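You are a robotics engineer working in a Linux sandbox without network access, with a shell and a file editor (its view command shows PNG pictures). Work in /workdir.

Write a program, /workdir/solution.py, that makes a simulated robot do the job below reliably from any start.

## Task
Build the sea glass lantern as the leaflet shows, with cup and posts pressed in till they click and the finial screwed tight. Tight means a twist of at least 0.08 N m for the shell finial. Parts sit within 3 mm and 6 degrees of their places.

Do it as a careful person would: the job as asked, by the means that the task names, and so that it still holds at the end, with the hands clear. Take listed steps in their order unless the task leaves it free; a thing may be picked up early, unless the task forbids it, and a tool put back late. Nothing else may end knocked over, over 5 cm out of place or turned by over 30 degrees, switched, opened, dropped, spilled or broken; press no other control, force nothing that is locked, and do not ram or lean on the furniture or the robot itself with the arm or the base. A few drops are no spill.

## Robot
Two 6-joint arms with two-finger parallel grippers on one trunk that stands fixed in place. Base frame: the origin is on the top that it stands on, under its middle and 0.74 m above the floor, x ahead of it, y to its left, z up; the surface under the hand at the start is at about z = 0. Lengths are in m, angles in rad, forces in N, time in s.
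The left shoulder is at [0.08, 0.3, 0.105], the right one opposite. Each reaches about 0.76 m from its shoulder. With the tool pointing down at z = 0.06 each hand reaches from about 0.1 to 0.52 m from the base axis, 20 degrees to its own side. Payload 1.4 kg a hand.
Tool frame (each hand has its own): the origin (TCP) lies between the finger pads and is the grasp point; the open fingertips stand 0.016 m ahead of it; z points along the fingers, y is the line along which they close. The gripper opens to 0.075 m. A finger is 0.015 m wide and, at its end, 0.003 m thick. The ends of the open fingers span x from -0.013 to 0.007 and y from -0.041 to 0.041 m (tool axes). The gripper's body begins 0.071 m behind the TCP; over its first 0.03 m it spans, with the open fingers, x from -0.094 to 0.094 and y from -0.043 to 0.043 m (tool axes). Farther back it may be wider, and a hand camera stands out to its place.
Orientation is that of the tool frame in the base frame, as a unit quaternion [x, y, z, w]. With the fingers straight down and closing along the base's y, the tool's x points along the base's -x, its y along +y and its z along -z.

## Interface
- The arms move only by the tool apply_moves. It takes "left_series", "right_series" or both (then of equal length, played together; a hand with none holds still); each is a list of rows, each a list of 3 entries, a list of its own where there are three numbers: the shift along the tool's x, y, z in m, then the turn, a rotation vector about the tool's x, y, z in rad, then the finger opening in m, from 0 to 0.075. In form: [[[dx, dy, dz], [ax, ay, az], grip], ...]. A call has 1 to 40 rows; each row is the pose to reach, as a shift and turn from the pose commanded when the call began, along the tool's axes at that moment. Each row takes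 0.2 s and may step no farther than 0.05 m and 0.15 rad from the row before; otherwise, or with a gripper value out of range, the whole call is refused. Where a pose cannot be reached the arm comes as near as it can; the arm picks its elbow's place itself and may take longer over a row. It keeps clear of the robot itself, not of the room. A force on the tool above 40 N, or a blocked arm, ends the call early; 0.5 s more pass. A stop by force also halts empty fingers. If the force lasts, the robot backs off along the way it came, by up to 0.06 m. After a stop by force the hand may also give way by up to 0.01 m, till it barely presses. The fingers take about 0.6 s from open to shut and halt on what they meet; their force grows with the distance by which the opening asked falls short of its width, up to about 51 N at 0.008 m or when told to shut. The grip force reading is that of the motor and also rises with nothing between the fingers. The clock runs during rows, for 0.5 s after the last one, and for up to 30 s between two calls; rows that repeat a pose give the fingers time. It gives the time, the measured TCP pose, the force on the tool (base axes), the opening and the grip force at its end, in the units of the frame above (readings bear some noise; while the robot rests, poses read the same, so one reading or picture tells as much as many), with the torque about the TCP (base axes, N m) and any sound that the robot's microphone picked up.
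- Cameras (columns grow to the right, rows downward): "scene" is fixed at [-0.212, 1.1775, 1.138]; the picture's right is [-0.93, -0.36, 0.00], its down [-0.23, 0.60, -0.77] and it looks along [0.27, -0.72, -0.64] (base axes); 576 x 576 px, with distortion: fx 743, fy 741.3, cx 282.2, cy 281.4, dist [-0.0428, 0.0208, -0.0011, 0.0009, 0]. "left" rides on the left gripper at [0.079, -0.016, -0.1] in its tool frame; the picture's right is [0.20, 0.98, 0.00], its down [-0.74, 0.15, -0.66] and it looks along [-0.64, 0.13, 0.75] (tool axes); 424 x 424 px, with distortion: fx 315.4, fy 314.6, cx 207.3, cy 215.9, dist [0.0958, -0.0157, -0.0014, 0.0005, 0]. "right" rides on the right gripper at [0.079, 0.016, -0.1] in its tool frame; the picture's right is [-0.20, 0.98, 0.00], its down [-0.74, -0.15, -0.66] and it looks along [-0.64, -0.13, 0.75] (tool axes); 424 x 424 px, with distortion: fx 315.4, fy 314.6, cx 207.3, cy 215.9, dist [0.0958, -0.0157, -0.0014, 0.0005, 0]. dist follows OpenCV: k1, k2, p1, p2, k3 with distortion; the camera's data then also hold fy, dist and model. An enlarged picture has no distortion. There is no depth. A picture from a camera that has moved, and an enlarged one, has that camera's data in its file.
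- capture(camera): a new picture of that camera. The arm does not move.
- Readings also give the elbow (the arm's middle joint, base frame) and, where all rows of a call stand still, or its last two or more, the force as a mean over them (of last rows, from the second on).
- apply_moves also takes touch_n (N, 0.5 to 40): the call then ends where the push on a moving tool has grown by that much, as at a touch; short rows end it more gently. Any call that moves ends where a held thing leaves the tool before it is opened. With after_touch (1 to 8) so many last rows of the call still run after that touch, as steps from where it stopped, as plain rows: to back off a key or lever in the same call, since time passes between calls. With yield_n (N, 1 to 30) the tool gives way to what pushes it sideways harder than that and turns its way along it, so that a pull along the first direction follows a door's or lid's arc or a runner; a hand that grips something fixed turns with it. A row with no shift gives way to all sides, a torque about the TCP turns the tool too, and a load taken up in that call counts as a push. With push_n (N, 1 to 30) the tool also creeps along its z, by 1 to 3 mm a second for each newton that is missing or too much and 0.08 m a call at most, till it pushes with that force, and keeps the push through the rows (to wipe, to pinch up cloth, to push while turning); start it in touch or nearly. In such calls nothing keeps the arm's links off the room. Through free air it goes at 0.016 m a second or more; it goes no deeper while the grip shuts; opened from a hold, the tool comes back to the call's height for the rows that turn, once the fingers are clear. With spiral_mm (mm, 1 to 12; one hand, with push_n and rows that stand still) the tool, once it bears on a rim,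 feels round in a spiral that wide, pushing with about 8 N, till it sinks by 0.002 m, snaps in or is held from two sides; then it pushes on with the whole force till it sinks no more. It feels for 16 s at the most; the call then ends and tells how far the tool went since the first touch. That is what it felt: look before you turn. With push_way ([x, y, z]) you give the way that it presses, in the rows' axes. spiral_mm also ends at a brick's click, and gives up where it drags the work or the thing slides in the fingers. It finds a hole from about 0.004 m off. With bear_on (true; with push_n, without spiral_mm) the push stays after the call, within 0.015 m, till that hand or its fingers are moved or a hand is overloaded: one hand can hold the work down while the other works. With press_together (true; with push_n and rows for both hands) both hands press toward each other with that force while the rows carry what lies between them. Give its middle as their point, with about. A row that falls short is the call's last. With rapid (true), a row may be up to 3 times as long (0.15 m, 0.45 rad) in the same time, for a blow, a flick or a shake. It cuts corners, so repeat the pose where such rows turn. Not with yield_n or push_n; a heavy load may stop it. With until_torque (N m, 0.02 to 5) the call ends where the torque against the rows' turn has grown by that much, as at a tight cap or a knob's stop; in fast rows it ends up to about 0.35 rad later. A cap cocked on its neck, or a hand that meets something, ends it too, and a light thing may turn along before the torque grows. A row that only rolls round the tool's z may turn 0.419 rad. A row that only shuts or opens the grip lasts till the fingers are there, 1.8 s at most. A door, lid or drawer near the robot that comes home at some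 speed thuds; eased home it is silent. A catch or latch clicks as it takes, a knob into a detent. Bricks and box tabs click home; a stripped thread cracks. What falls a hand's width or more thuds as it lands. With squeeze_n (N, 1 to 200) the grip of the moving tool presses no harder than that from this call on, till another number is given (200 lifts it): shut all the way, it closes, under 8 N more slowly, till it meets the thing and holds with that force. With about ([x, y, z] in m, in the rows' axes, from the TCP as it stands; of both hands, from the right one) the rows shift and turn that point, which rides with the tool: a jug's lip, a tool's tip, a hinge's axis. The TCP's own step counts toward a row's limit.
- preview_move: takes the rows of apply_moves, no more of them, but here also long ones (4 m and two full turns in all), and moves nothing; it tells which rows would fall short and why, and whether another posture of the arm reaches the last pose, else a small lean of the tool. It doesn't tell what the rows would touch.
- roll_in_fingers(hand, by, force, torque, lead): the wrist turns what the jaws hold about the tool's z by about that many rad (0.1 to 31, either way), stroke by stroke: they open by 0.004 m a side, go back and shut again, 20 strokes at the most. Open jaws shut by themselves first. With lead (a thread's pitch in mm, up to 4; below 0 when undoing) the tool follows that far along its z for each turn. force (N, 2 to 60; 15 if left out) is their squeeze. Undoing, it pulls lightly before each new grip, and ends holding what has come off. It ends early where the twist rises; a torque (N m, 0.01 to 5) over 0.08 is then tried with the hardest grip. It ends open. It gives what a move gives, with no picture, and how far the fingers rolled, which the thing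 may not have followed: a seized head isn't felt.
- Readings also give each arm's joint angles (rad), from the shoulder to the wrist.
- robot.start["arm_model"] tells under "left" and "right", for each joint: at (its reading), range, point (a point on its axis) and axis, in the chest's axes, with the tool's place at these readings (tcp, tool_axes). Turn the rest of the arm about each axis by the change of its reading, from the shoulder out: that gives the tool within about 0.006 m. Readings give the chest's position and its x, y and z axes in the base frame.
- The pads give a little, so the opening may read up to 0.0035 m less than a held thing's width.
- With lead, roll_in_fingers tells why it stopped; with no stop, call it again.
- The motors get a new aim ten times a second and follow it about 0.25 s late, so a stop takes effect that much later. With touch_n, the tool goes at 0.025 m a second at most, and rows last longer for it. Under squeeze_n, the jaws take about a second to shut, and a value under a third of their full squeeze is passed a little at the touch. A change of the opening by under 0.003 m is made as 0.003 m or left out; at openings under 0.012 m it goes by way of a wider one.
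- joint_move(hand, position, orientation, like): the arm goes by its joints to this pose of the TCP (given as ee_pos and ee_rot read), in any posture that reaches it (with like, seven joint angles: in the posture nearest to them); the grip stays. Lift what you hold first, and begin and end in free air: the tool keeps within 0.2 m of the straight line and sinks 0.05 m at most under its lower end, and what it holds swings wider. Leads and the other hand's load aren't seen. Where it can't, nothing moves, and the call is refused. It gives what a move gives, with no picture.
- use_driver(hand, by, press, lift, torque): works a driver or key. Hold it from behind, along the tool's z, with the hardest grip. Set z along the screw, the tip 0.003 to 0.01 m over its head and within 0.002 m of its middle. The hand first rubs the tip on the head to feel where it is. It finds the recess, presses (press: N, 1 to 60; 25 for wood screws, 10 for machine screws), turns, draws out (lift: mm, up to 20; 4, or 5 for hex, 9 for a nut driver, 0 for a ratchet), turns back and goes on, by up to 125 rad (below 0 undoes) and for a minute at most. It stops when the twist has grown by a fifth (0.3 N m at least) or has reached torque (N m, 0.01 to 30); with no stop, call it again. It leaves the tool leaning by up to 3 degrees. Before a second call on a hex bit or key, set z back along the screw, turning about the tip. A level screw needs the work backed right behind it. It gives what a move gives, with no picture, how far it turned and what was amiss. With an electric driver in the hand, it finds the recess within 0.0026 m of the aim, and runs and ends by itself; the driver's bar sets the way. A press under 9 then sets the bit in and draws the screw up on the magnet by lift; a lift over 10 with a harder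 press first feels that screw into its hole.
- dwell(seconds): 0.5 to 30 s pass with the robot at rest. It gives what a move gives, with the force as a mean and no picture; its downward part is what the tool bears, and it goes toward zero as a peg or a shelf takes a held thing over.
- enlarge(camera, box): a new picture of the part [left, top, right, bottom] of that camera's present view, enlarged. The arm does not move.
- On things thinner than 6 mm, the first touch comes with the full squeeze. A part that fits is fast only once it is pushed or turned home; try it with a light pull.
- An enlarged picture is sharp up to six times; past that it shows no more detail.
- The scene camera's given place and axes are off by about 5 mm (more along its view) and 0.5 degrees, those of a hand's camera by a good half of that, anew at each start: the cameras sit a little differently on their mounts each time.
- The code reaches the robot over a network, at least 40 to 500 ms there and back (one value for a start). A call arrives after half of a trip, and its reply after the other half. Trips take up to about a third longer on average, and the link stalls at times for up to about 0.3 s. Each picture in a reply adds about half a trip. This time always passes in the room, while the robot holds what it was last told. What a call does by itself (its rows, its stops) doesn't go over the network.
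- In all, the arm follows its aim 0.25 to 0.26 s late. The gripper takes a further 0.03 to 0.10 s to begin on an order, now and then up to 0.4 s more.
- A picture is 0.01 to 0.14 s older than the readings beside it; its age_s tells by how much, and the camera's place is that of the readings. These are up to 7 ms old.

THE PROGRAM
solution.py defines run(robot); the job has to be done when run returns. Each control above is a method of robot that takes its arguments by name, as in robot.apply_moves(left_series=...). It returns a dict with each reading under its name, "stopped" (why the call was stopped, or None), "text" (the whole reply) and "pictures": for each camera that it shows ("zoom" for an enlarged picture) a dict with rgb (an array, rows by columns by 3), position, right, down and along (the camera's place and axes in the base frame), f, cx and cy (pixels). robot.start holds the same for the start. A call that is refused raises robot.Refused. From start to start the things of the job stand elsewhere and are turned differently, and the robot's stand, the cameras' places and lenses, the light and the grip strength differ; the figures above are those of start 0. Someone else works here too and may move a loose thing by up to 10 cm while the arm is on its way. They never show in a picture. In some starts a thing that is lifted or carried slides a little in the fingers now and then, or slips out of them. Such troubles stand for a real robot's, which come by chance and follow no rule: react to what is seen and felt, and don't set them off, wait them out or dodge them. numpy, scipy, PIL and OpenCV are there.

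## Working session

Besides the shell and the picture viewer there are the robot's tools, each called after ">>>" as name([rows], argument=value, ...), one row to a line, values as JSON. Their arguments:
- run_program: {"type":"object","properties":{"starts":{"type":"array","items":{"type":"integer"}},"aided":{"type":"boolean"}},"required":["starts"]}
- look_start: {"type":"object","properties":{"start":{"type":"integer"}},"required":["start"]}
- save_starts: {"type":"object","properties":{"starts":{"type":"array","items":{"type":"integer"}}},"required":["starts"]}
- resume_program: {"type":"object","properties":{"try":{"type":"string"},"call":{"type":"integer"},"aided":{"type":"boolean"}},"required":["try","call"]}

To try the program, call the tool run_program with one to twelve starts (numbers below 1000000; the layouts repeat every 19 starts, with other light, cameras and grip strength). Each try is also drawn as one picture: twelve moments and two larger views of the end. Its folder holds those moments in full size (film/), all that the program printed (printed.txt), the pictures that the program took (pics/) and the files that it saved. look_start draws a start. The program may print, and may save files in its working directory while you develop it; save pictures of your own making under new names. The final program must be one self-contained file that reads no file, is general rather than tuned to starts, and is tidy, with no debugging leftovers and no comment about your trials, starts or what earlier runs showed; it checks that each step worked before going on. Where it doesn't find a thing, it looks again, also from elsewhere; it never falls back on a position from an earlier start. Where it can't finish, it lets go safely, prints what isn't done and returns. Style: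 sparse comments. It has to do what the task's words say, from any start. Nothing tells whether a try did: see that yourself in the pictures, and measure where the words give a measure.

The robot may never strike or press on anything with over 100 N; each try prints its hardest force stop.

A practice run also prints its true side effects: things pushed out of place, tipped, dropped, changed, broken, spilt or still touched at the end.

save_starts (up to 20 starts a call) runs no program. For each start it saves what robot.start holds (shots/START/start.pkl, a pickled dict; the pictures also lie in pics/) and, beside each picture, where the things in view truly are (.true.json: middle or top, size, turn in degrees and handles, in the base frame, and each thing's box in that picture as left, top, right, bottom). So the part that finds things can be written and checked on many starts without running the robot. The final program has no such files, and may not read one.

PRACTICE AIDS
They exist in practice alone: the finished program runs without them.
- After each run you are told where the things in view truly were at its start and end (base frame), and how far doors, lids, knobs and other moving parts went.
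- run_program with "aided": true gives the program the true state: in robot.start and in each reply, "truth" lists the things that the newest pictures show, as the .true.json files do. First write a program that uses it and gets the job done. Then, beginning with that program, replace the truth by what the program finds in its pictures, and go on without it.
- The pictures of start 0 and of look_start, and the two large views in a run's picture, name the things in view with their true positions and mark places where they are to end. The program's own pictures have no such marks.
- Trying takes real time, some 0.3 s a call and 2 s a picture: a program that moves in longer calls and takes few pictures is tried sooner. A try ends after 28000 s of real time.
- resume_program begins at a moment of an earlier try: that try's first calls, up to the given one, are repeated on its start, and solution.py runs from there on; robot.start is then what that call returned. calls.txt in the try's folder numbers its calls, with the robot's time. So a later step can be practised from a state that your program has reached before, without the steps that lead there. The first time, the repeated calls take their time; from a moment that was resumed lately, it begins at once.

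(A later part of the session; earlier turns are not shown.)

```bash
cd /workdir && cat src/f_rig.py src/h_work.py
```

```text
# ---------------------------------------------------------------- driving the robot

OPEN = 0.075
STIFFNESS = np.array([80.0, 80.0, 80.0, 10.0, 10.0, 10.0])
FRICTION_LAG = np.array([0.0045, 0.007, 0.008, 0.0065, 0.0065, 0.0055])


class Rig:
    """Moves the arms in true joint angles and keeps the world up to date."""

    def __init__(self, robot):
        self.robot, self.world, self.reply = robot, World(robot.start), robot.start
        self.aim = dict(self.world.q)
        self.grip = {hand: OPEN for hand in HANDS}
        self.bias = {hand: np.zeros(6) for hand in HANDS}
        self.lenses = {camera: Picture(camera, data) for camera, data in robot.start['pictures'].items()}
        self.clicked, self.adrift = False, {hand: False for hand in HANDS}

    def send(self, hand, aims, grips=None, **options):
        """Command these joint readings, a row each. Gives why the call was stopped, or None."""
        arm, grips = AS_READ[hand], [self.grip[hand]] * len(aims) if grips is None else grips
        rows, last = [], self.aim[hand]
        for aim, grip in zip(aims, grips):
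            step = difference(arm.forward(aim), arm.forward(last))
            parts = int(max(np.linalg.norm(step[:3]) / 0.042, np.linalg.norm(step[3:]) / 0.13)) + 1
            rows += [(part, grip) for part in np.linspace(last, aim, parts + 1)[1:]]
            last = aim
        for first in range(0, len(rows), 40):
            chunk = rows[first:first + 40]
            steps = inverse(arm.forward(self.aim[hand])) @ arm.forward([aim for aim, _ in chunk])
            series = [[T[:3, 3].tolist(), turn_vector(T[:3, :3]).tolist(), float(grip)] for T, (_, grip) in zip(steps, chunk)]
            self.reply = self.robot.apply_moves(**{hand + '_series': series}, **options)
            cut = self.reply['stopped'] or ('out of reach' if 'out of reach' in self.reply['text'] else None)
            q = joint_reading(self.reply, hand)
            way = [aim - chunk[-1][0] + q for aim, _ in chunk] if len(chunk) > 6 and not cut else ()
            self.world.note_joints(hand, q, way)
            self.world.gap = {h: self.reply[h + '_finger_gap'] for h in HANDS}
            self.aim[hand], self.grip[hand] = q if cut else chunk[-1][0], chunk[-1][1]
            self.clicked |= 'click' in self.reply['text'] or 'snap' in self.reply['text']
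            self.adrift[hand] = self.adrift[hand] or cut == 'out of reach'
            trace_call(self, hand, cut, options)  # DEBUG
            for body in self.world.children(hand):
                if self.grip[hand] == 0 and not self.holds(hand, body):
                    raise Astray(body)
            if cut:
                return cut
        return None

    def holds(self, hand, body):
        width = HANDLING[body.kind].width
        return max(width - 0.006, 0.0008) < self.world.gap[hand] < width + 0.006 and 'left the tool' not in (self.reply.get('stopped') or '')

    def follow(self, hand, path, pace=1.0, **options):
        """Go smoothly along true joint angles, leading each joint by the lag that its friction causes."""
        path = np.asarray(path) - self.world.joint_errors(hand, path)
        path = np.vstack([self.world.q[hand]] + [joint_line(a, b)[1:] for a, b in zip([self.world.q[hand], *path], path)])
        tools = AS_READ[hand].forward(path)
        turns = np.linalg.norm(np.diff(tools[:, :3, :3], axis=0), axis=(1, 2)) / math.sqrt(2)
        lengths = np.max([np.linalg.norm(np.diff(tools[:, :3, 3], axis=0), axis=1) / 0.04, turns / 0.12,
                          np.abs(np.diff(path, axis=0)).max(1) / 0.15], 0) / pace
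        reached = np.r_[0, np.cumsum(lengths + 1e-9)]
        speeds = np.arange(1, int(reached[-1]) + 4)
        speeds = np.minimum(np.minimum(speeds, speeds[::-1]), 3.0)
        rows = np.array([np.interp(np.cumsum(speeds) / speeds.sum() * reached[-1], reached, joint) for joint in path.T]).T
        lead, aims = self.aim[hand] - self.world.q[hand] - self.bias[hand], []
        for before, row in zip([path[0], *rows], rows):
            lead = np.clip(lead + 4 * (row - before), -FRICTION_LAG, FRICTION_LAG)
            aims.append(row + lead * (1 + PLAY / FRICTION_LAG) + self.bias[hand])
        cut = self.send(hand, aims + aims[-1:], **options)
        if not cut and reached[-1] * pace > 3:
            self.bias[hand] += 0.25 * np.clip(self.aim[hand] - self.world.q[hand] - lead - self.bias[hand], -0.008, 0.008)
        return cut

    def travel(self, hand, q, pace=1.0, skip=()):
        """Go to a posture by a free way."""
        path = Room(self.world, hand, skip=skip).path(self.world.joints(hand), q)
        cut = self.follow(hand, path[1:], pace)
        if self.adrift[hand] and not cut:
            self.anchor(hand)
        return cut

    def anchor(self, hand):
        """After a row fell short the commanded pose is unknown; a move by the joints sets it again."""
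        T, angles = AS_READ[hand].forward(self.aim[hand]), self.reply[hand + '_joint angles']
        try:
            self.reply = self.robot.joint_move(hand=hand, position=T[:3, 3].tolist(), like=angles,
                                               orientation=Rotation.from_matrix(T[:3, :3]).as_quat().tolist())
        except self.robot.Refused:
            return
        self.adrift[hand] = False
        self.world.note_joints(hand, joint_reading(self.reply, hand))
        note('   anchored', (self.aim[hand] - self.world.q[hand]) * 1000)  # DEBUG

    def slide(self, hand, T, pace=0.4, **options):
        """Move the tool in a straight line."""
        here = self.world.pose(hand)
        step = difference(T, here)
        count = int(max(np.linalg.norm(step[:3]) / 0.01, np.linalg.norm(step[3:]) / 0.05)) + 2
        return self.follow(hand, self.world.arm(hand).solve(line(here, T, count)[1:]), pace, **options)

    def creep(self, hand, T):
        """A short move by the readings. A joint that goes on the same way keeps the lead that it has."""
        world = self.world
        miss = world.arm(hand).solve(T) - world.joints(hand)
        way = np.sign(miss)
        lead = np.clip((self.aim[hand] - world.q[hand] - self.bias[hand]) * way, FRICTION_LAG, 3 * FRICTION_LAG)
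        aim = world.q[hand] + miss + way * (lead + PLAY) + world.play[hand] + self.bias[hand]
        aim = np.where(np.abs(miss) > 0.0012, aim, self.aim[hand])
        return self.send(hand, [(aim + self.aim[hand]) / 2, aim, aim])

    def nudge(self, hand, T, centre=(0, 0, 0), within=0.0006, tries=3):
        """Correct small misses of the tool pose; they count at the centre, given in the tool's frame."""
        for _ in range(tries):
            if np.linalg.norm((apply(T, centre) - apply(self.world.pose(hand), centre)) * (1, 1, 0.3)) > within:
                self.creep(hand, T)

    def lean(self, hand, rest, point, start, end):
        """From the aim rest, push straight down at a point with a force that goes from start to end."""
        give = -self.world.arm(hand).jacobian(self.world.joints(hand), point)[2] / STIFFNESS
        forces = np.r_[np.linspace(start, end, int(abs(end - start) / 4) + 2)[1:], end]
        return self.send(hand, rest + give * forces[:, None])

    def relax(self, hand):
        self.send(hand, np.linspace(self.aim[hand], self.world.q[hand] + self.bias[hand], 4)[1:])

    def set_grip(self, hand, opening, **options):
        self.send(hand, [self.aim[hand]] * 2, [opening] * 2, **options)
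        return self.world.gap[hand]

    def picture(self, camera, points=None, margin=0.01):
        """A new picture: the whole view, or an enlargement that just holds the points."""
        lens, data = self.lenses[camera], None
        if points is not None:
            eye = self.world.pose(self.world.cameras[camera])
            pixels = np.clip(lens.pixels(eye, points), 0, lens.size - 1)
            pad = margin * lens.f / np.linalg.norm(np.mean(points, 0) - eye[:3, 3])
            half = max(np.ptp(pixels, axis=0).max() / 2 + pad, lens.size[0] / 12)
            if half < 0.42 * lens.size[0]:
                middle = np.clip((pixels.min(0) + pixels.max(0)) / 2, half, lens.size - half)
                data = self.robot.enlarge(camera=camera, box=np.r_[middle - half, middle + half].tolist())['pictures']['zoom']
        if data is None:
            data = self.robot.capture(camera=camera)['pictures'][camera]
        picture = Picture(camera, data)
        trace_picture(self, picture, data)  # DEBUG
        return picture


# ---------------------------------------------------------------- handling things

BUMPED = spread(0.008, 0, 0, 5)
SLIDING = np.array([0.0015, 0.0002, 0.0015, 0.005, 0.04, 0.005])
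SET_DOWN = spread(0.003, 0.0003, 0.3, 3)


class Worker:
    """Looks at things, takes them and sets them down."""

    def __init__(self, robot):
        self.rig = Rig(robot)
        self.world, self.random = self.rig.world, np.random.default_rng(0)

    def known(self, kind):
        return [body for body in self.world.things() if body.kind == kind]

    def corners(self, bodies):
        return np.vstack([apply(self.world.pose(body), body.shape.corners) for body in bodies])

    def see(self, picture, bodies):
        """Fit a group of bodies to a picture. It may have been shifted a little on the table or in the fingers."""
        world, root = self.world, bodies[0]
        seen = observe(world, picture, bodies)
        if seen is not None:  # DEBUG
            note('   see', picture.number, picture.camera, '%s %.2f n%d s%.0f' % world.last, 'OK' if seen else 'NO')  # DEBUG
        if seen is False and root.root is root:
            P = world.P.copy()
            if root.parent in HANDS:
                world.doubt(root, 4 * SLIDING, np.eye(4))
            else:
                world.doubt(root, BUMPED, flat_pose(*world.pose(root)[:3, 3]))
            seen = bool(observe(world, picture, bodies, 0.8, 90))
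            world.P = world.P if seen else P
            note('   again', '%s %.2f n%d s%.0f' % world.last, seen)  # DEBUG
        return seen

    def look(self, camera, *groups, points=None, margin=0.012):
        """Take a picture of groups of bodies and fit each group in turn."""
        points = self.corners(sum(groups, [])) if points is None else points
        picture = self.rig.picture(camera, points, margin)
        seen = [self.see(picture, group) for group in groups]
        sketch(self.world, picture, text=str(seen))  # DEBUG
        return seen

    def in_view(self, camera, points, but=()):
        eye, lens = self.world.pose(self.world.cameras[camera]), self.rig.lenses[camera]
        ahead = apply(inverse(eye), points)[:, 2] > 0.05
        return ahead & lens.shows(lens.pixels(eye, points), 10) & ~self.world.hidden(points, camera, eye[:3, 3], but)

    def park(self, hand):
        if np.abs(self.world.joints(hand) - home(hand)).max() > 0.1:
            self.rig.travel(hand, home(hand))

    def swept(self, hand, postures):
        """Balls that fill the arm in all these postures."""
        balls, radii = arm_balls(self.world.arm(hand), np.asarray(postures), OPEN)
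        balls = np.c_[balls.reshape(-1, 3), np.tile(radii, len(balls))]
        return balls[balls[:, 3] > 0.005]

    def make_way(self, hand, postures):
        """Send the other arm home if it is near these postures."""
        room = Room(self.world, other(hand), skip=self.world.things(), balls=self.swept(hand, postures))
        if room.clearance(self.world.joints(other(hand)))[0] < 0.015:
            self.park(other(hand))

    def go(self, hand, q, later=()):
        self.make_way(hand, [q, *later])
        try:
            cut = self.rig.travel(hand, q)
        except NoWay:
            self.park(other(hand))
            cut = self.rig.travel(hand, q)
        if cut:
            raise Failed(f'the {hand} arm was stopped on its way')

    def watch(self, hand, points, cost, distances=(0.2, 0.36), heights=(15, 70), balls=None, but=()):
        """Bring a camera to a place that shows the points well; cost rates postures and places."""
        world = self.world
        q, eyes = vantages(world, hand, np.mean(points, 0), distances, heights, self.random)
        costs = cost(q, eyes) + 0.1 * np.linalg.norm((q - world.joints(hand)) * JOINT_COST, axis=1)
        order = np.argsort(costs)[:200]
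        order = order[Room(world, hand, balls=balls).clearance(q[order]) > 0.025][:30] if len(order) else order
        hidden = [world.hidden(points, hand, eyes[k], but, [other(hand)]).mean() for k in order]
        for k in order[np.argsort(costs[order] + 3 * np.array(hidden))][:3]:
            try:
                return not self.rig.travel(hand, q[k])
            except NoWay:
                continue
        return False

    def take(self, body, grasp):
        """Go to the body, look again, grip it and lift it."""
        world, rig, hand, handling = self.world, self.rig, grasp.hand, HANDLING[body.kind]
        note('take', body, hand, 'tilt %.0f' % (tilt_of(world.pose(body) @ grasp.tool @ pose(R=DOWN)) / DEGREE), grasp.postures[1])  # DEBUG
        body.grasps.append(grasp)
        rig.grip[hand] = grasp.opening
        self.go(hand, grasp.postures[0], grasp.postures)
        if not self.look(hand, world.family(body.root), points=self.corners([body]), margin=0.03)[0]:
            raise Astray(body)
        stopped = rig.slide(hand, backed_off(world.pose(body) @ grasp.tool, 0.03))
        seen = self.look(hand, world.family(body.root), points=self.corners([body]), margin=0.02)[0]
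        if stopped or seen is False or rig.slide(hand, world.pose(body) @ grasp.tool, 0.3):
            self.withdraw(hand, grasp.opening)
            raise Astray(body)
        rig.nudge(hand, world.pose(body) @ grasp.tool, within=0.0009, tries=2)
        miss = difference(inverse(grasp.tool) @ inverse(world.pose(body)) @ world.pose(hand), np.eye(4))
        if np.linalg.norm(miss[:3]) < 0.007:
            rig.set_grip(hand, 0.0, squeeze_n=handling.squeeze)
        note('   miss', miss * 1000, 'gap %.1f' % (world.gap[hand] * 1000), rig.reply[hand + '_grasp_force'])  # DEBUG
        if not rig.holds(hand, body):
            self.withdraw(hand, grasp.opening)
            raise Astray(body)
        local = inverse(grasp.tool @ nudged(np.eye(4), miss * (1, 0, 1, 0, 1, 0)))
        rise = handling.entry + HOVER if body.root.kind == 'base' else handling.lift
        world.put(body, local, np.array([0.0012, 0.0005, 0.0012, 0.012, 0.03, 0.012]), hand, np.eye(4))
        if handling.lift:
            self.lift(hand, rise)

    def slide_in_reach(self, hand, T, pace=0.4):
        """Move the tool straight toward a pose, as far as the arm reaches."""
        way = line(self.world.pose(hand), T, 8)
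        reached = np.cumprod(self.world.arm(hand).reach(way[1:])[1] > 0.01 - LIMIT_ROOM).sum()
        self.rig.slide(hand, way[reached], pace)

    def lift(self, hand, by):
        self.slide_in_reach(hand, shifted(self.world.pose(hand), by * UP), 0.25)

    def withdraw(self, hand, opening):
        self.rig.set_grip(hand, opening)
        self.slide_in_reach(hand, backed_off(self.world.pose(hand)))

    def release(self, body, parent, local, sigmas):
        hand = body.parent
        self.world.put(body, local, sigmas, parent, flat_pose(*local[:3, 3]))
        body.checked = True
        self.withdraw(hand, HANDLING[body.kind].opening)

    def vacant(self, spots, room, but=None, foot=0.05):
        world = self.world
        gaps = [thing.shape.distance(apply(inverse(world.pose(thing)), spots)) for thing in world.things() if thing is not but]
        gaps += [np.linalg.norm(spots - place, axis=1) - foot for place in (*FOOT.values(), POLE[0, :3])]
        return (np.min(gaps, 0) > room) & world.on_table(spots) & (spots[:, 1] > world.wall)

    def free_spots(self, body):
        """Places on the table with room for the body, the nearest first."""
        world, here = self.world, self.world.pose(body)[:3, 3] * (1, 1, 0)
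        spots = np.vstack([apply(world.pose(body), body.shape.middle) * (1, 1, 0),
                           list(itertools.product(np.arange(0.14, 0.46, 0.04), np.arange(-0.38, 0.39, 0.04), [0]))])
        spots = spots[self.vacant(spots + 0.01 * UP, body.shape.radius + 0.02, body, foot=0.12)]
        chosen = []
        for spot in spots[np.argsort(np.linalg.norm(spots - here, axis=1))]:
            if all(np.linalg.norm(spot - taken) > 0.11 for taken in chosen):
                chosen.append(spot)
        return chosen[:6]

    def set_down(self, body, rest):
        """Put a held body on the table."""
        world, rig, hand = self.world, self.rig, body.parent
        tool = rest @ inverse(world.local(body))
        self.go(hand, world.arm(hand).solve(shifted(tool, 0.03 * UP)))
        world.doubt(body, SLIDING, np.eye(4))
        self.look(hand, [body])
        tool = rest @ inverse(world.local(body))
        rig.slide(hand, shifted(tool, 0.003 * UP), 0.25)
        rig.creep(hand, shifted(tool, -0.002 * UP))
        self.release(body, None, rest, SET_DOWN)
        if not self.look(hand, [body], margin=0.03)[0]:
            raise Astray(body)

    def relay(self, body, goals):
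        """Lay the body down anew, in a pose from which it can be taken to one of the goals."""
        world = self.world
        rests = np.array([flat_pose(*spot, yaw) @ rest for spot in self.free_spots(body) for rest in rests_of(body.kind)
                          for yaw in np.arange(8) * math.pi / 4]).reshape(-1, 4, 4)
        first = ease(world, body.kind, world.pose(body), variants(body.shape, rests))
        costs = np.array([cost + ease(world, body.kind, rest, goals) if cost < np.inf else cost for cost, rest in zip(first, rests)])
        costs += np.linalg.norm(rests[:, :2, 3] - world.pose(body)[:2, 3], axis=1)
        for k in np.argsort(costs)[:min(12, np.isfinite(costs).sum())]:
            options = variants(body.shape, rests[k])
            grasp = plan_grasp(world, body, goals, start=rests[k]) and plan_grasp(world, body, options)
            if grasp:
                note('relay', body, rests[k][:3, 3], rests[k][:3, 2])  # DEBUG
                if body.parent not in HANDS:
                    self.take(body, grasp)
                return self.set_down(body, options[grasp.goal])
        raise Failed(f'no arm can take the {body} to its place')
```

```bash
cd /workdir && cat src/h_zfind.py src/i_build.py
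```

```text
# ---------------------------------------------------------------- finding things

LANDMARKS = ('base', 'roof', 'frame', 'pane block', 'post block')
VIEWS = 45
SPOTS = np.array(list(itertools.product(np.arange(0.02, 0.66, 0.04), np.arange(-0.54, 0.45, 0.04), [0.02])))


class Finder(Worker):
    """Searches the table with all cameras."""

    def shown(self, camera, family):
        return self.in_view(camera, np.vstack([apply(self.world.pose(body), body.shape.skin) for body in family]), family).mean()

    def recognise(self, camera, body, spot, wood):
        """Take a close picture of a spot, and keep the body there if its edges and colours show."""
        world, patch = self.world, PATCHES[body.kind]
        state = world.x.copy(), world.P.copy()
        picture = self.rig.picture(camera, spot[None], body.shape.radius + patch.reach)
        match(world, picture, body, spot)
        family = world.family(body)
        world.last = ('', 0, 0, 0)  # DEBUG
        seen = observe(world, picture, family, 0.8, 70, each=0.55)
        shown = len(tints_of(world, picture, family)) / sum(len(member.shape.skin) for member in family)
        tint = tints_of(world, picture, family if body.kind in RACKS else [body])
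        share = likeness(tint - wood, patch.colours).mean() if len(tint) else 0
        good = seen and shown > (0.5 if body.kind == 'leaflet' else 0.35) and (share > 0.25 or (body.lost_at is not None and body.kind in RACKS))
        note('   candidate', picture.number, camera, body.kind.replace(' ', '_'), '%.3f %.3f' % tuple(apply(world.pose(body), body.shape.middle)[:2]), '%.2f n %d s %.0f' % world.last[1:], 'colour %.2f shown %.2f' % (share, shown), good)  # DEBUG
        sketch(world, picture, family, '%s %s' % (body.kind, good))  # DEBUG
        if not good:
            world.x, world.P = state
            world.forget(body)
        body.checked = bool(good) and body.kind == 'leaflet'
        return good

    def check(self, picture, body):
        """Fit a thing on the table to a picture, or to a closer one. Forget it if it is not there."""
        world, camera, family = self.world, picture.camera, self.world.family(body)
        seen = observe(world, picture, family, 0.8, 110, each=0.55) if body.kind in LANDMARKS else None
        if seen is not None:  # DEBUG
            note('   see', picture.number, picture.camera, '%s %.2f n%d s%.0f' % world.last, 'OK' if seen else 'NO')  # DEBUG
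        clear = self.shown(camera, family) > 0.72
        if clear and (seen is False or (seen is None and camera != 'scene' and not body.checked)):
            picture = self.rig.picture(camera, self.corners(family), 0.03)
            seen = observe(world, picture, family, 0.72, 40, each=0.5)
            note('   closer', picture.number, picture.camera, '%s %.2f n%d s%.0f' % world.last, 'OK' if seen else 'NO')  # DEBUG
            sketch(world, picture, family, str(seen))  # DEBUG
            if seen is False and (body.kind not in RACKS or world.children(body)):
                note('   forget', body)  # DEBUG
                world.lose(body)
        if seen:
            body.checked |= clear and camera != 'scene'
            for pane in world.children(body):
                pane.blueness += (tints_of(world, picture, [pane])[:, 1] - WOOD[1] - 0.15).sum()

    def search(self, camera):
        """Take a picture, check the known things in it and look for all that is missing."""
        world, picture = self.world, self.rig.picture(camera)
        for body in world.things():
            if body.parent is None:
                self.check(picture, body)
        edge = table_edge(world, picture)
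        note('   edge', picture.number, camera, edge)  # DEBUG
        world.wall = edge or world.wall
        scan = Scan(world, picture) if world.missing() else None
        for body in world.missing():
            spots = list(scan.patches(body.kind, 2))
            if body.lost_at is not None and self.in_view(camera, body.lost_at[None] + 0.01 * UP)[0]:
                spots.append(body.lost_at + PATCHES[body.kind].height * UP)
            if any(self.recognise(camera, body, spot, scan.wood) for spot in spots):
                scan.blank_known()
        sketch(world, picture)  # DEBUG

    def calibrate(self, hand, views):
        """Look at the large things from widely different postures, which shows the arm's errors."""
        world, visited = self.world, [self.world.joints(hand)]
        for k in range(views):
            near = sorted((body for body in world.things() if body.kind in LANDMARKS),
                          key=lambda body: (body.kind != 'base', body.kind in RACKS, np.linalg.norm(world.pose(body)[:3, 3] - FOOT[hand])))
            if not near:
                break
            body = near[k % 3 == 2 and len(near) > 1]

            def sameness(q, eyes):
                return 2 * np.linalg.norm(eyes - world.pose(body)[:3, 3], axis=1) - np.linalg.norm(q[:, None] - visited, axis=2).min(1)

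            if self.watch(hand, self.corners([body]), sameness, (0.22, 0.42), (30, 85), but=[body]):
                visited.append(world.joints(hand))
                before = world.pose(hand)  # DEBUG
                self.search(hand)
                note('calibrate', hand, difference(world.pose(hand), before) * 1000)  # DEBUG
        self.park(hand)

    def explore(self, done):
        """Look at doubtful things, and over the table from where things were lost, till done says so."""
        world = self.world
        lost = [body.lost_at for body in world.missing() if body.lost_at is not None]
        distances = np.linalg.norm(SPOTS - (lost[0] if lost else (0.3, -0.1, 0)), axis=1)
        worth = 1 / (1 + (distances / (0.1 if lost else 0.4)) ** 2)
        close = np.linalg.norm(SPOTS[:, None] - SPOTS, axis=2) < 0.1
        self.search('scene')
        for count in range(VIEWS):
            if done():
                return
            if world.unchecked() and (count % 3 < 2 or not world.missing()):
                family = world.family(self.random.choice(world.unchecked()))
                points = self.corners(family)
            else:
                spots = close[np.argmax(close @ (worth * self.vacant(SPOTS, 0.02)))]
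                family, points = (), SPOTS[spots]
                worth[spots] *= 0.4
            middle = points.mean(0)
            nearer = HANDS[int(middle[1] < self.random.normal(0, 0.1))]
            for hand in sorted((nearer, other(nearer)), key=lambda hand: len(world.children(hand))):
                self.park(other(hand))
                if self.watch(hand, points, lambda q, eyes: 0.5 - 0.5 * unit(eyes - middle)[:, 2], (0.3, 0.5), (35, 90), but=family):
                    note('explore', hand, middle, [str(body) for body in world.missing()], [str(body) for body in world.unchecked()])  # DEBUG
                    self.search(hand)
                    worth[self.in_view(hand, SPOTS)] *= 0.6
                    break
        for body in world.unchecked():
            body.checked = True
        if self.wanted():
            raise NotFound('not found: ' + ', '.join(map(str, self.wanted())))

    def wanted(self):
        return [body for body in self.world.missing() if body.kind != 'leaflet']

    def survey(self):
        world, rig = self.world, self.rig
        for hand in HANDS:
            rig.slide(hand, shifted(world.pose(hand), (-0.04, 0, 0.035)))
            rig.follow(hand, [home(hand)])
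        self.explore(lambda: any(body.kind in LANDMARKS for body in world.things()))
        for hand in HANDS:
            self.calibrate(hand, 6)
        self.explore(lambda: not world.missing() + world.unchecked())


# ---------------------------------------------------------------- putting parts in their places

# For each kind, the part that bears it and its places on that part.
SEATS = {'cup': ('base', flat_pose(0, 0, BASE_TOP)[None]), 'candle': ('cup', flat_pose(0, 0, CUP_FLOOR)[None]),
         'post': ('base', pose(square(PITCH, SOCKET_FLOOR))),
         'pane': ('base', np.array([flat_pose(0, 0, 0, k * math.pi / 2) @ flat_pose(0, PITCH, BASE_TOP) for k in (0, 2, 1, 3)])),
         'frame': ('base', flat_pose(0, 0, SOCKET_FLOOR + POST_SHOULDER)[None]), 'roof': ('frame', flat_pose(0, 0, 0.004)[None]),
         'finial': ('roof', flat_pose(0, 0, ROOF_TOP)[None])}
Seat = collections.namedtuple('Seat', 'host local')
CLICKING = ('cup', 'post')
LET_GO = spread(0.001, 0.002, 1.5, 2)


def seats_on_base(kind):
    host, seats = SEATS[kind]
    return seats if host == 'base' else seats_on_base(host)[0] @ seats


class Fitter(Finder):
    """Puts parts on the base."""

    @property
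    def base(self):
        return self.world.all('base')[0]

    @property
    def panes(self):
        """The two blue panes, then the two green ones."""
        return sorted(self.world.all('pane'), key=lambda pane: -pane.blueness)

    def stands(self):
        """Poses for the base from which the arms reach all seats, the best first."""
        world, now = self.world, self.world.pose(self.base)
        steps = [(0.0, 0.0)] + [r * p[:2] for r in (0.022, 0.045, 0.07, 0.1) for p in circle(1, 0, 12)]
        stands, costs = [now], [-0.25]
        for step, slack in itertools.product(steps, (-0.15, 0, 0.15)):
            x, y = now[:2, 3] + step
            by = wrap(math.atan2(y - FOOT['right'][1], x - FOOT['right'][0]) + math.pi / 4 + slack - yaw_of(now), math.pi / 2)
            stands.append(flat_pose(x, y, 0, yaw_of(now) + by))
            costs.append(0.3 * abs(by) + 4 * np.linalg.norm(step))
        stands, costs = np.array(stands), np.array(costs)
        for kind in ('post', 'pane', 'frame', 'roof'):
            some = self.known(kind)[::3]
            for body in some:
                goals = variants(body.shape, stands[:, None] @ seats_on_base(kind))
                costs += ease(world, kind, world.pose(body), goals).max(1) / len(some)
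        rest = [body for body in world.things() if body not in world.family(self.base) and body.parent is None]
        around = np.vstack([apply(world.pose(body), body.shape.skin) for body in rest] + [POLE[:1, :3] + circle(0.065, 0)]
                           + [FOOT[hand] + rectangle(x, 0.04, 0) for hand in HANDS for x in (0.03, 0.05)]) * (1, 1, 0) + 0.012 * UP
        for k in np.flatnonzero(np.isfinite(costs))[1:]:
            gaps = self.base.shape.distance(apply(inverse(line(now, stands[k], 8)), around)).min(1)
            costs[k] += np.inf if gaps[1:].min() < min(0.008, gaps[0]) else 20 * max(0.035 - gaps[-1], 0)
        return [stands[k] for k in np.argsort(costs) if np.isfinite(costs[k])]

    def serves(self, stand):
        """Whether the panes, which are the hardest to place, can reach all their seats on a base that stands there."""
        return all(plan_grasp(self.world, pane, variants(pane.shape, stand @ seat), spare=0.008)
                   for seat in SEATS['pane'][1] for pane in self.known('pane')[::3])

    def place_base(self):
        """Slide and turn the base till all its seats are in good reach."""
        world, rig, base = self.world, self.rig, self.base
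        for _ in range(4):
            now = world.pose(base)
            for stand in filter(self.serves, self.stands()[:40]):
                if np.allclose(stand, now):
                    return
                grasp = plan_grasp(world, base, stand[None], hover=0.0)
                if grasp:
                    break
            else:
                raise Failed('there is no place for the base from which its seats are in reach')
            note('base from', now[:2, 3] * 1000, 'by', difference(stand, now) * 1000)  # DEBUG
            self.take(base, grasp)
            hand, grip, arm = grasp.hand, inverse(world.local(base)), world.arm(grasp.hand)
            rig.follow(hand, arm.solve(line(world.pose(base), shifted(stand, world.pose(base)[2, 3] * UP), 12)[1:] @ grip), 0.25)
            for _ in range(3):
                lag = np.clip(arm.solve(stand @ grip) - world.joints(hand), -0.06, 0.06)
                rig.send(hand, np.linspace(rig.aim[hand], rig.aim[hand] + lag, 5)[1:])
            rig.relax(hand)
            T = world.pose(base)
            self.release(base, None, flat_pose(*T[:2, 3], 0, yaw_of(T)), spread(0.006, 0.0002, 0.1, 5))
            if not self.look(hand, world.family(base))[0]:
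                raise Astray(base)
            note('base missed by', difference(world.pose(base), stand) * 1000)  # DEBUG

    def place(self, seat):
        return self.world.pose(seat.host) @ seat.local

    def offset(self, body, seat):
        return difference(self.world.pose(body), self.place(seat))

    def over(self, body, seat, rise):
        """The tool pose that holds the body that far above its seat."""
        return shifted(self.place(seat), rise * UP) @ inverse(self.world.local(body))

    def meeting(self, body, seat):
        """Points on the foot of a held body, and where they are to enter."""
        foot = body.shape.corners[body.shape.corners[:, 2] < 0.012]
        mouth = shifted(self.place(seat), HANDLING[body.kind].entry * UP)
        return np.vstack([apply(self.world.pose(body), foot), apply(mouth, foot)])

    def sight_in(self, body, seat, margin=0.025, last_try=False):
        """Look at a held body together with its seat, with every camera that has them in view."""
        world, hand, points = self.world, body.parent, self.meeting(body, seat)
        verdicts = []
        for camera in (hand, 'scene', other(hand)):
            if camera == hand or self.in_view(camera, points, [body, seat.host]).mean() > 0.5:
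                verdicts.append(self.look(camera, world.family(self.base), [body], points=points, margin=margin if camera == hand else 0.03))
                note('   sight', camera, verdicts[-1], self.offset(body, seat) * 1000, '+-%.2f' % (1000 * world.doubt_between(body, seat.host, points.mean(0))[0]))  # DEBUG
        for thing, seen in zip((self.base, body), zip(*verdicts)):
            if False in seen and True not in seen:
                if last_try:
                    raise Astray(thing)
                self.call_observer(body, seat)
                return self.sight_in(body, seat, 0.1, True)

    def call_observer(self, body, seat):
        """Bring the other hand's camera to where it looks across the direction that is most in doubt."""
        world, hand, points = self.world, body.parent, self.meeting(body, seat)
        middle = points.mean(0)
        doubtful = world.doubt_between(body, seat.host, middle)[1]
        tools = [self.over(body, seat, 0), backed_off(self.over(body, seat, 0)), world.pose(hand)]

        def cost(q, eyes):
            return 2 * (unit(eyes - middle) @ doubtful) ** 2 + 3 * np.linalg.norm(eyes - middle, axis=1)

        self.watch(other(hand), points, cost, (0.16, 0.4), (15, 55), self.swept(hand, world.arm(hand).solve(np.array(tools))), [body, seat.host])

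    def aim_at(self, body, seat, scatter):
        """Bring a held body just above the mouth of its seat, off by a chance amount. Gives that amount."""
        rig, hand, entry = self.rig, body.parent, HANDLING[body.kind].entry
        stray = np.r_[self.random.normal(0, scatter, 2), 0]
        rig.slide(hand, self.over(body, seat, entry + 0.007), 0.2)
        rig.creep(hand, shifted(self.over(body, seat, entry + 0.004), stray))
        self.sight_in(body, seat)
        rig.nudge(hand, shifted(self.over(body, seat, entry + 0.002), stray), self.world.local(body)[:3, 3])
        note('   aimed', self.offset(body, seat) * 1000)  # DEBUG
        return stray

    def enter(self, body, seat):
        """Lower a held body from above its seat till it has slipped in."""
        world, rig, hand, entry = self.world, self.rig, body.parent, HANDLING[body.kind].entry
        depth = 0.022 if body.kind == 'pane' else entry
        self.sight_in(body, seat, 0.1)
        for attempt in range(7):
            if attempt in (1, 4) or (attempt == 0 and world.doubt_between(body, seat.host, self.place(seat)[:3, 3])[0] > 0.002):
                self.call_observer(body, seat)
            stray = self.aim_at(body, seat, 0.0003 * max(attempt - 1, 0))
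            for rise in np.linspace(entry - 0.002, entry - depth, int(depth / 0.006) + 2):
                rig.creep(hand, shifted(self.over(body, seat, rise), stray))
                note('   down to %.1f' % (rise * 1000), self.offset(body, seat) * 1000, rig.reply[hand + '_force'])  # DEBUG
                if self.offset(body, seat)[2] > rise + 0.005:
                    break
            if self.offset(body, seat)[2] < entry - 0.55 * depth:
                return
            rig.slide(hand, self.over(body, seat, entry + 0.01), 0.2)
            world.doubt(body, SLIDING, np.eye(4))
        raise Failed(f'the {body} would not go into its place')

    def press(self, body):
        """Press a held body home, a little harder each time. True if it clicked."""
        rig, hand = self.rig, body.parent
        rest, force = rig.aim[hand], 0
        for more in (10, 17, 24, 31, 37):
            if rig.clicked:
                break
            if rig.lean(hand, rest, self.world.pose(body)[:3, 3], force, more):
                return rig.clicked
            force = more
            note('   press', force, rig.reply[hand + '_force'], rig.clicked)  # DEBUG
        rig.lean(hand, rest, self.world.pose(body)[:3, 3], force, 0)
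        return rig.clicked

    def free_seats(self, body):
        """The places on its host that are still open to a part. Panes of one colour go opposite each other."""
        world, (host, places) = self.world, SEATS[body.kind]
        if body.kind == 'pane':
            places = places[:2] if body in self.panes[:2] else places[2:]
        taken = [world.local(part)[:3, 3] for part in world.children(self.base) if part.kind == body.kind and part.seated]
        places = [place for place in places if all(np.linalg.norm(place[:3, 3] - spot) > 0.02 for spot in taken)]
        return variants(body.shape, np.array(places)).reshape(-1, 4, 4)

    def fetch(self, body):
        """Take a part and hold it above one of its places. Gives that seat."""
        world, host = self.world, self.known(SEATS[body.kind][0])[0]
        options = self.free_seats(body)
        grasp = plan_grasp(world, body, world.pose(host) @ options)
        if not grasp:
            self.relay(body, world.pose(host) @ options)
            grasp = plan_grasp(world, body, world.pose(host) @ options)
        if not grasp:
            raise Failed(f'no arm can take the {body} to its place')
        hand, seat = grasp.hand, Seat(host, options[grasp.goal])
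        if body.parent not in HANDS:
            self.take(body, grasp)
        hover = world.arm(hand).solve(self.over(body, seat, HANDLING[body.kind].entry + HOVER))
        note('   hover', hover, 'tilt %.0f' % (tilt_of(world.arm(hand).forward(hover) @ pose(R=DOWN)) / DEGREE))  # DEBUG
        self.go(hand, hover)
        world.doubt(body, SLIDING, np.eye(4))
        return seat

    def lower(self, body, seat):
        """Take a part that has entered its seat all the way down."""
        rig, hand = self.rig, body.parent
        if body.kind == 'pane':
            for rise in np.linspace(self.offset(body, seat)[2], 0, 5)[1:]:
                rig.slide(hand, self.over(body, seat, rise), 0.2)
                note('   down to %.1f' % (rise * 1000), self.offset(body, seat) * 1000, rig.reply[hand + '_force'])  # DEBUG
                if self.offset(body, seat)[2] > rise + 0.008:
                    if self.offset(body, seat)[2] > PANE_HEIGHT / 2:
                        raise Failed('the pane stuck in its grooves')
                    # It is the grip that makes it bind: let go, it slides the rest of the way.
                    return rig.relax(hand)
        rig.creep(hand, self.over(body, seat, -0.002))
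        if body.kind in CLICKING and not self.press(body):
            raise Failed(f'the {body} did not click')

    def sits(self, body):
        """Whether a part that was put on the base is within bounds of a seat."""
        goals = variants(body.shape, seats_on_base(body.kind)).reshape(-1, 4, 4)
        misses = np.array([difference(self.world.local(body), goal) for goal in goals])
        limits = np.array([0.003, 0.003, 0.0035, 0.09, 0.09, 0.09 if body.shape.period else np.inf])
        return (np.abs(misses) < limits).all(1).any()

    def seat(self, body):
        """Fetch a part, put it in its place and see that it is there."""
        world, rig, base = self.world, self.rig, self.base
        seat = self.fetch(body)
        hand = body.parent
        rig.clicked = False
        try:
            self.enter(body, seat)
            self.lower(body, seat)
        except Failed:
            if rig.holds(hand, body):
                self.lift(hand, max(HANDLING[body.kind].entry + HOVER - self.offset(body, seat)[2], 0))
            raise
        note('   seated', self.offset(body, seat) * 1000, rig.reply[hand + '_force'])  # DEBUG
        self.release(body, base, inverse(world.pose(base)) @ self.place(seat), LET_GO)
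        body.seated = True
        seen = [self.look(camera, world.family(base), [body], points=self.corners([body]), margin=0.025)[1] for camera in (hand, 'scene')]
        note('   verify', self.offset(body, seat) * 1000)  # DEBUG
        trace_truth(self, body)  # DEBUG
        if True not in seen or not self.sits(body):
            raise Astray(body)
```

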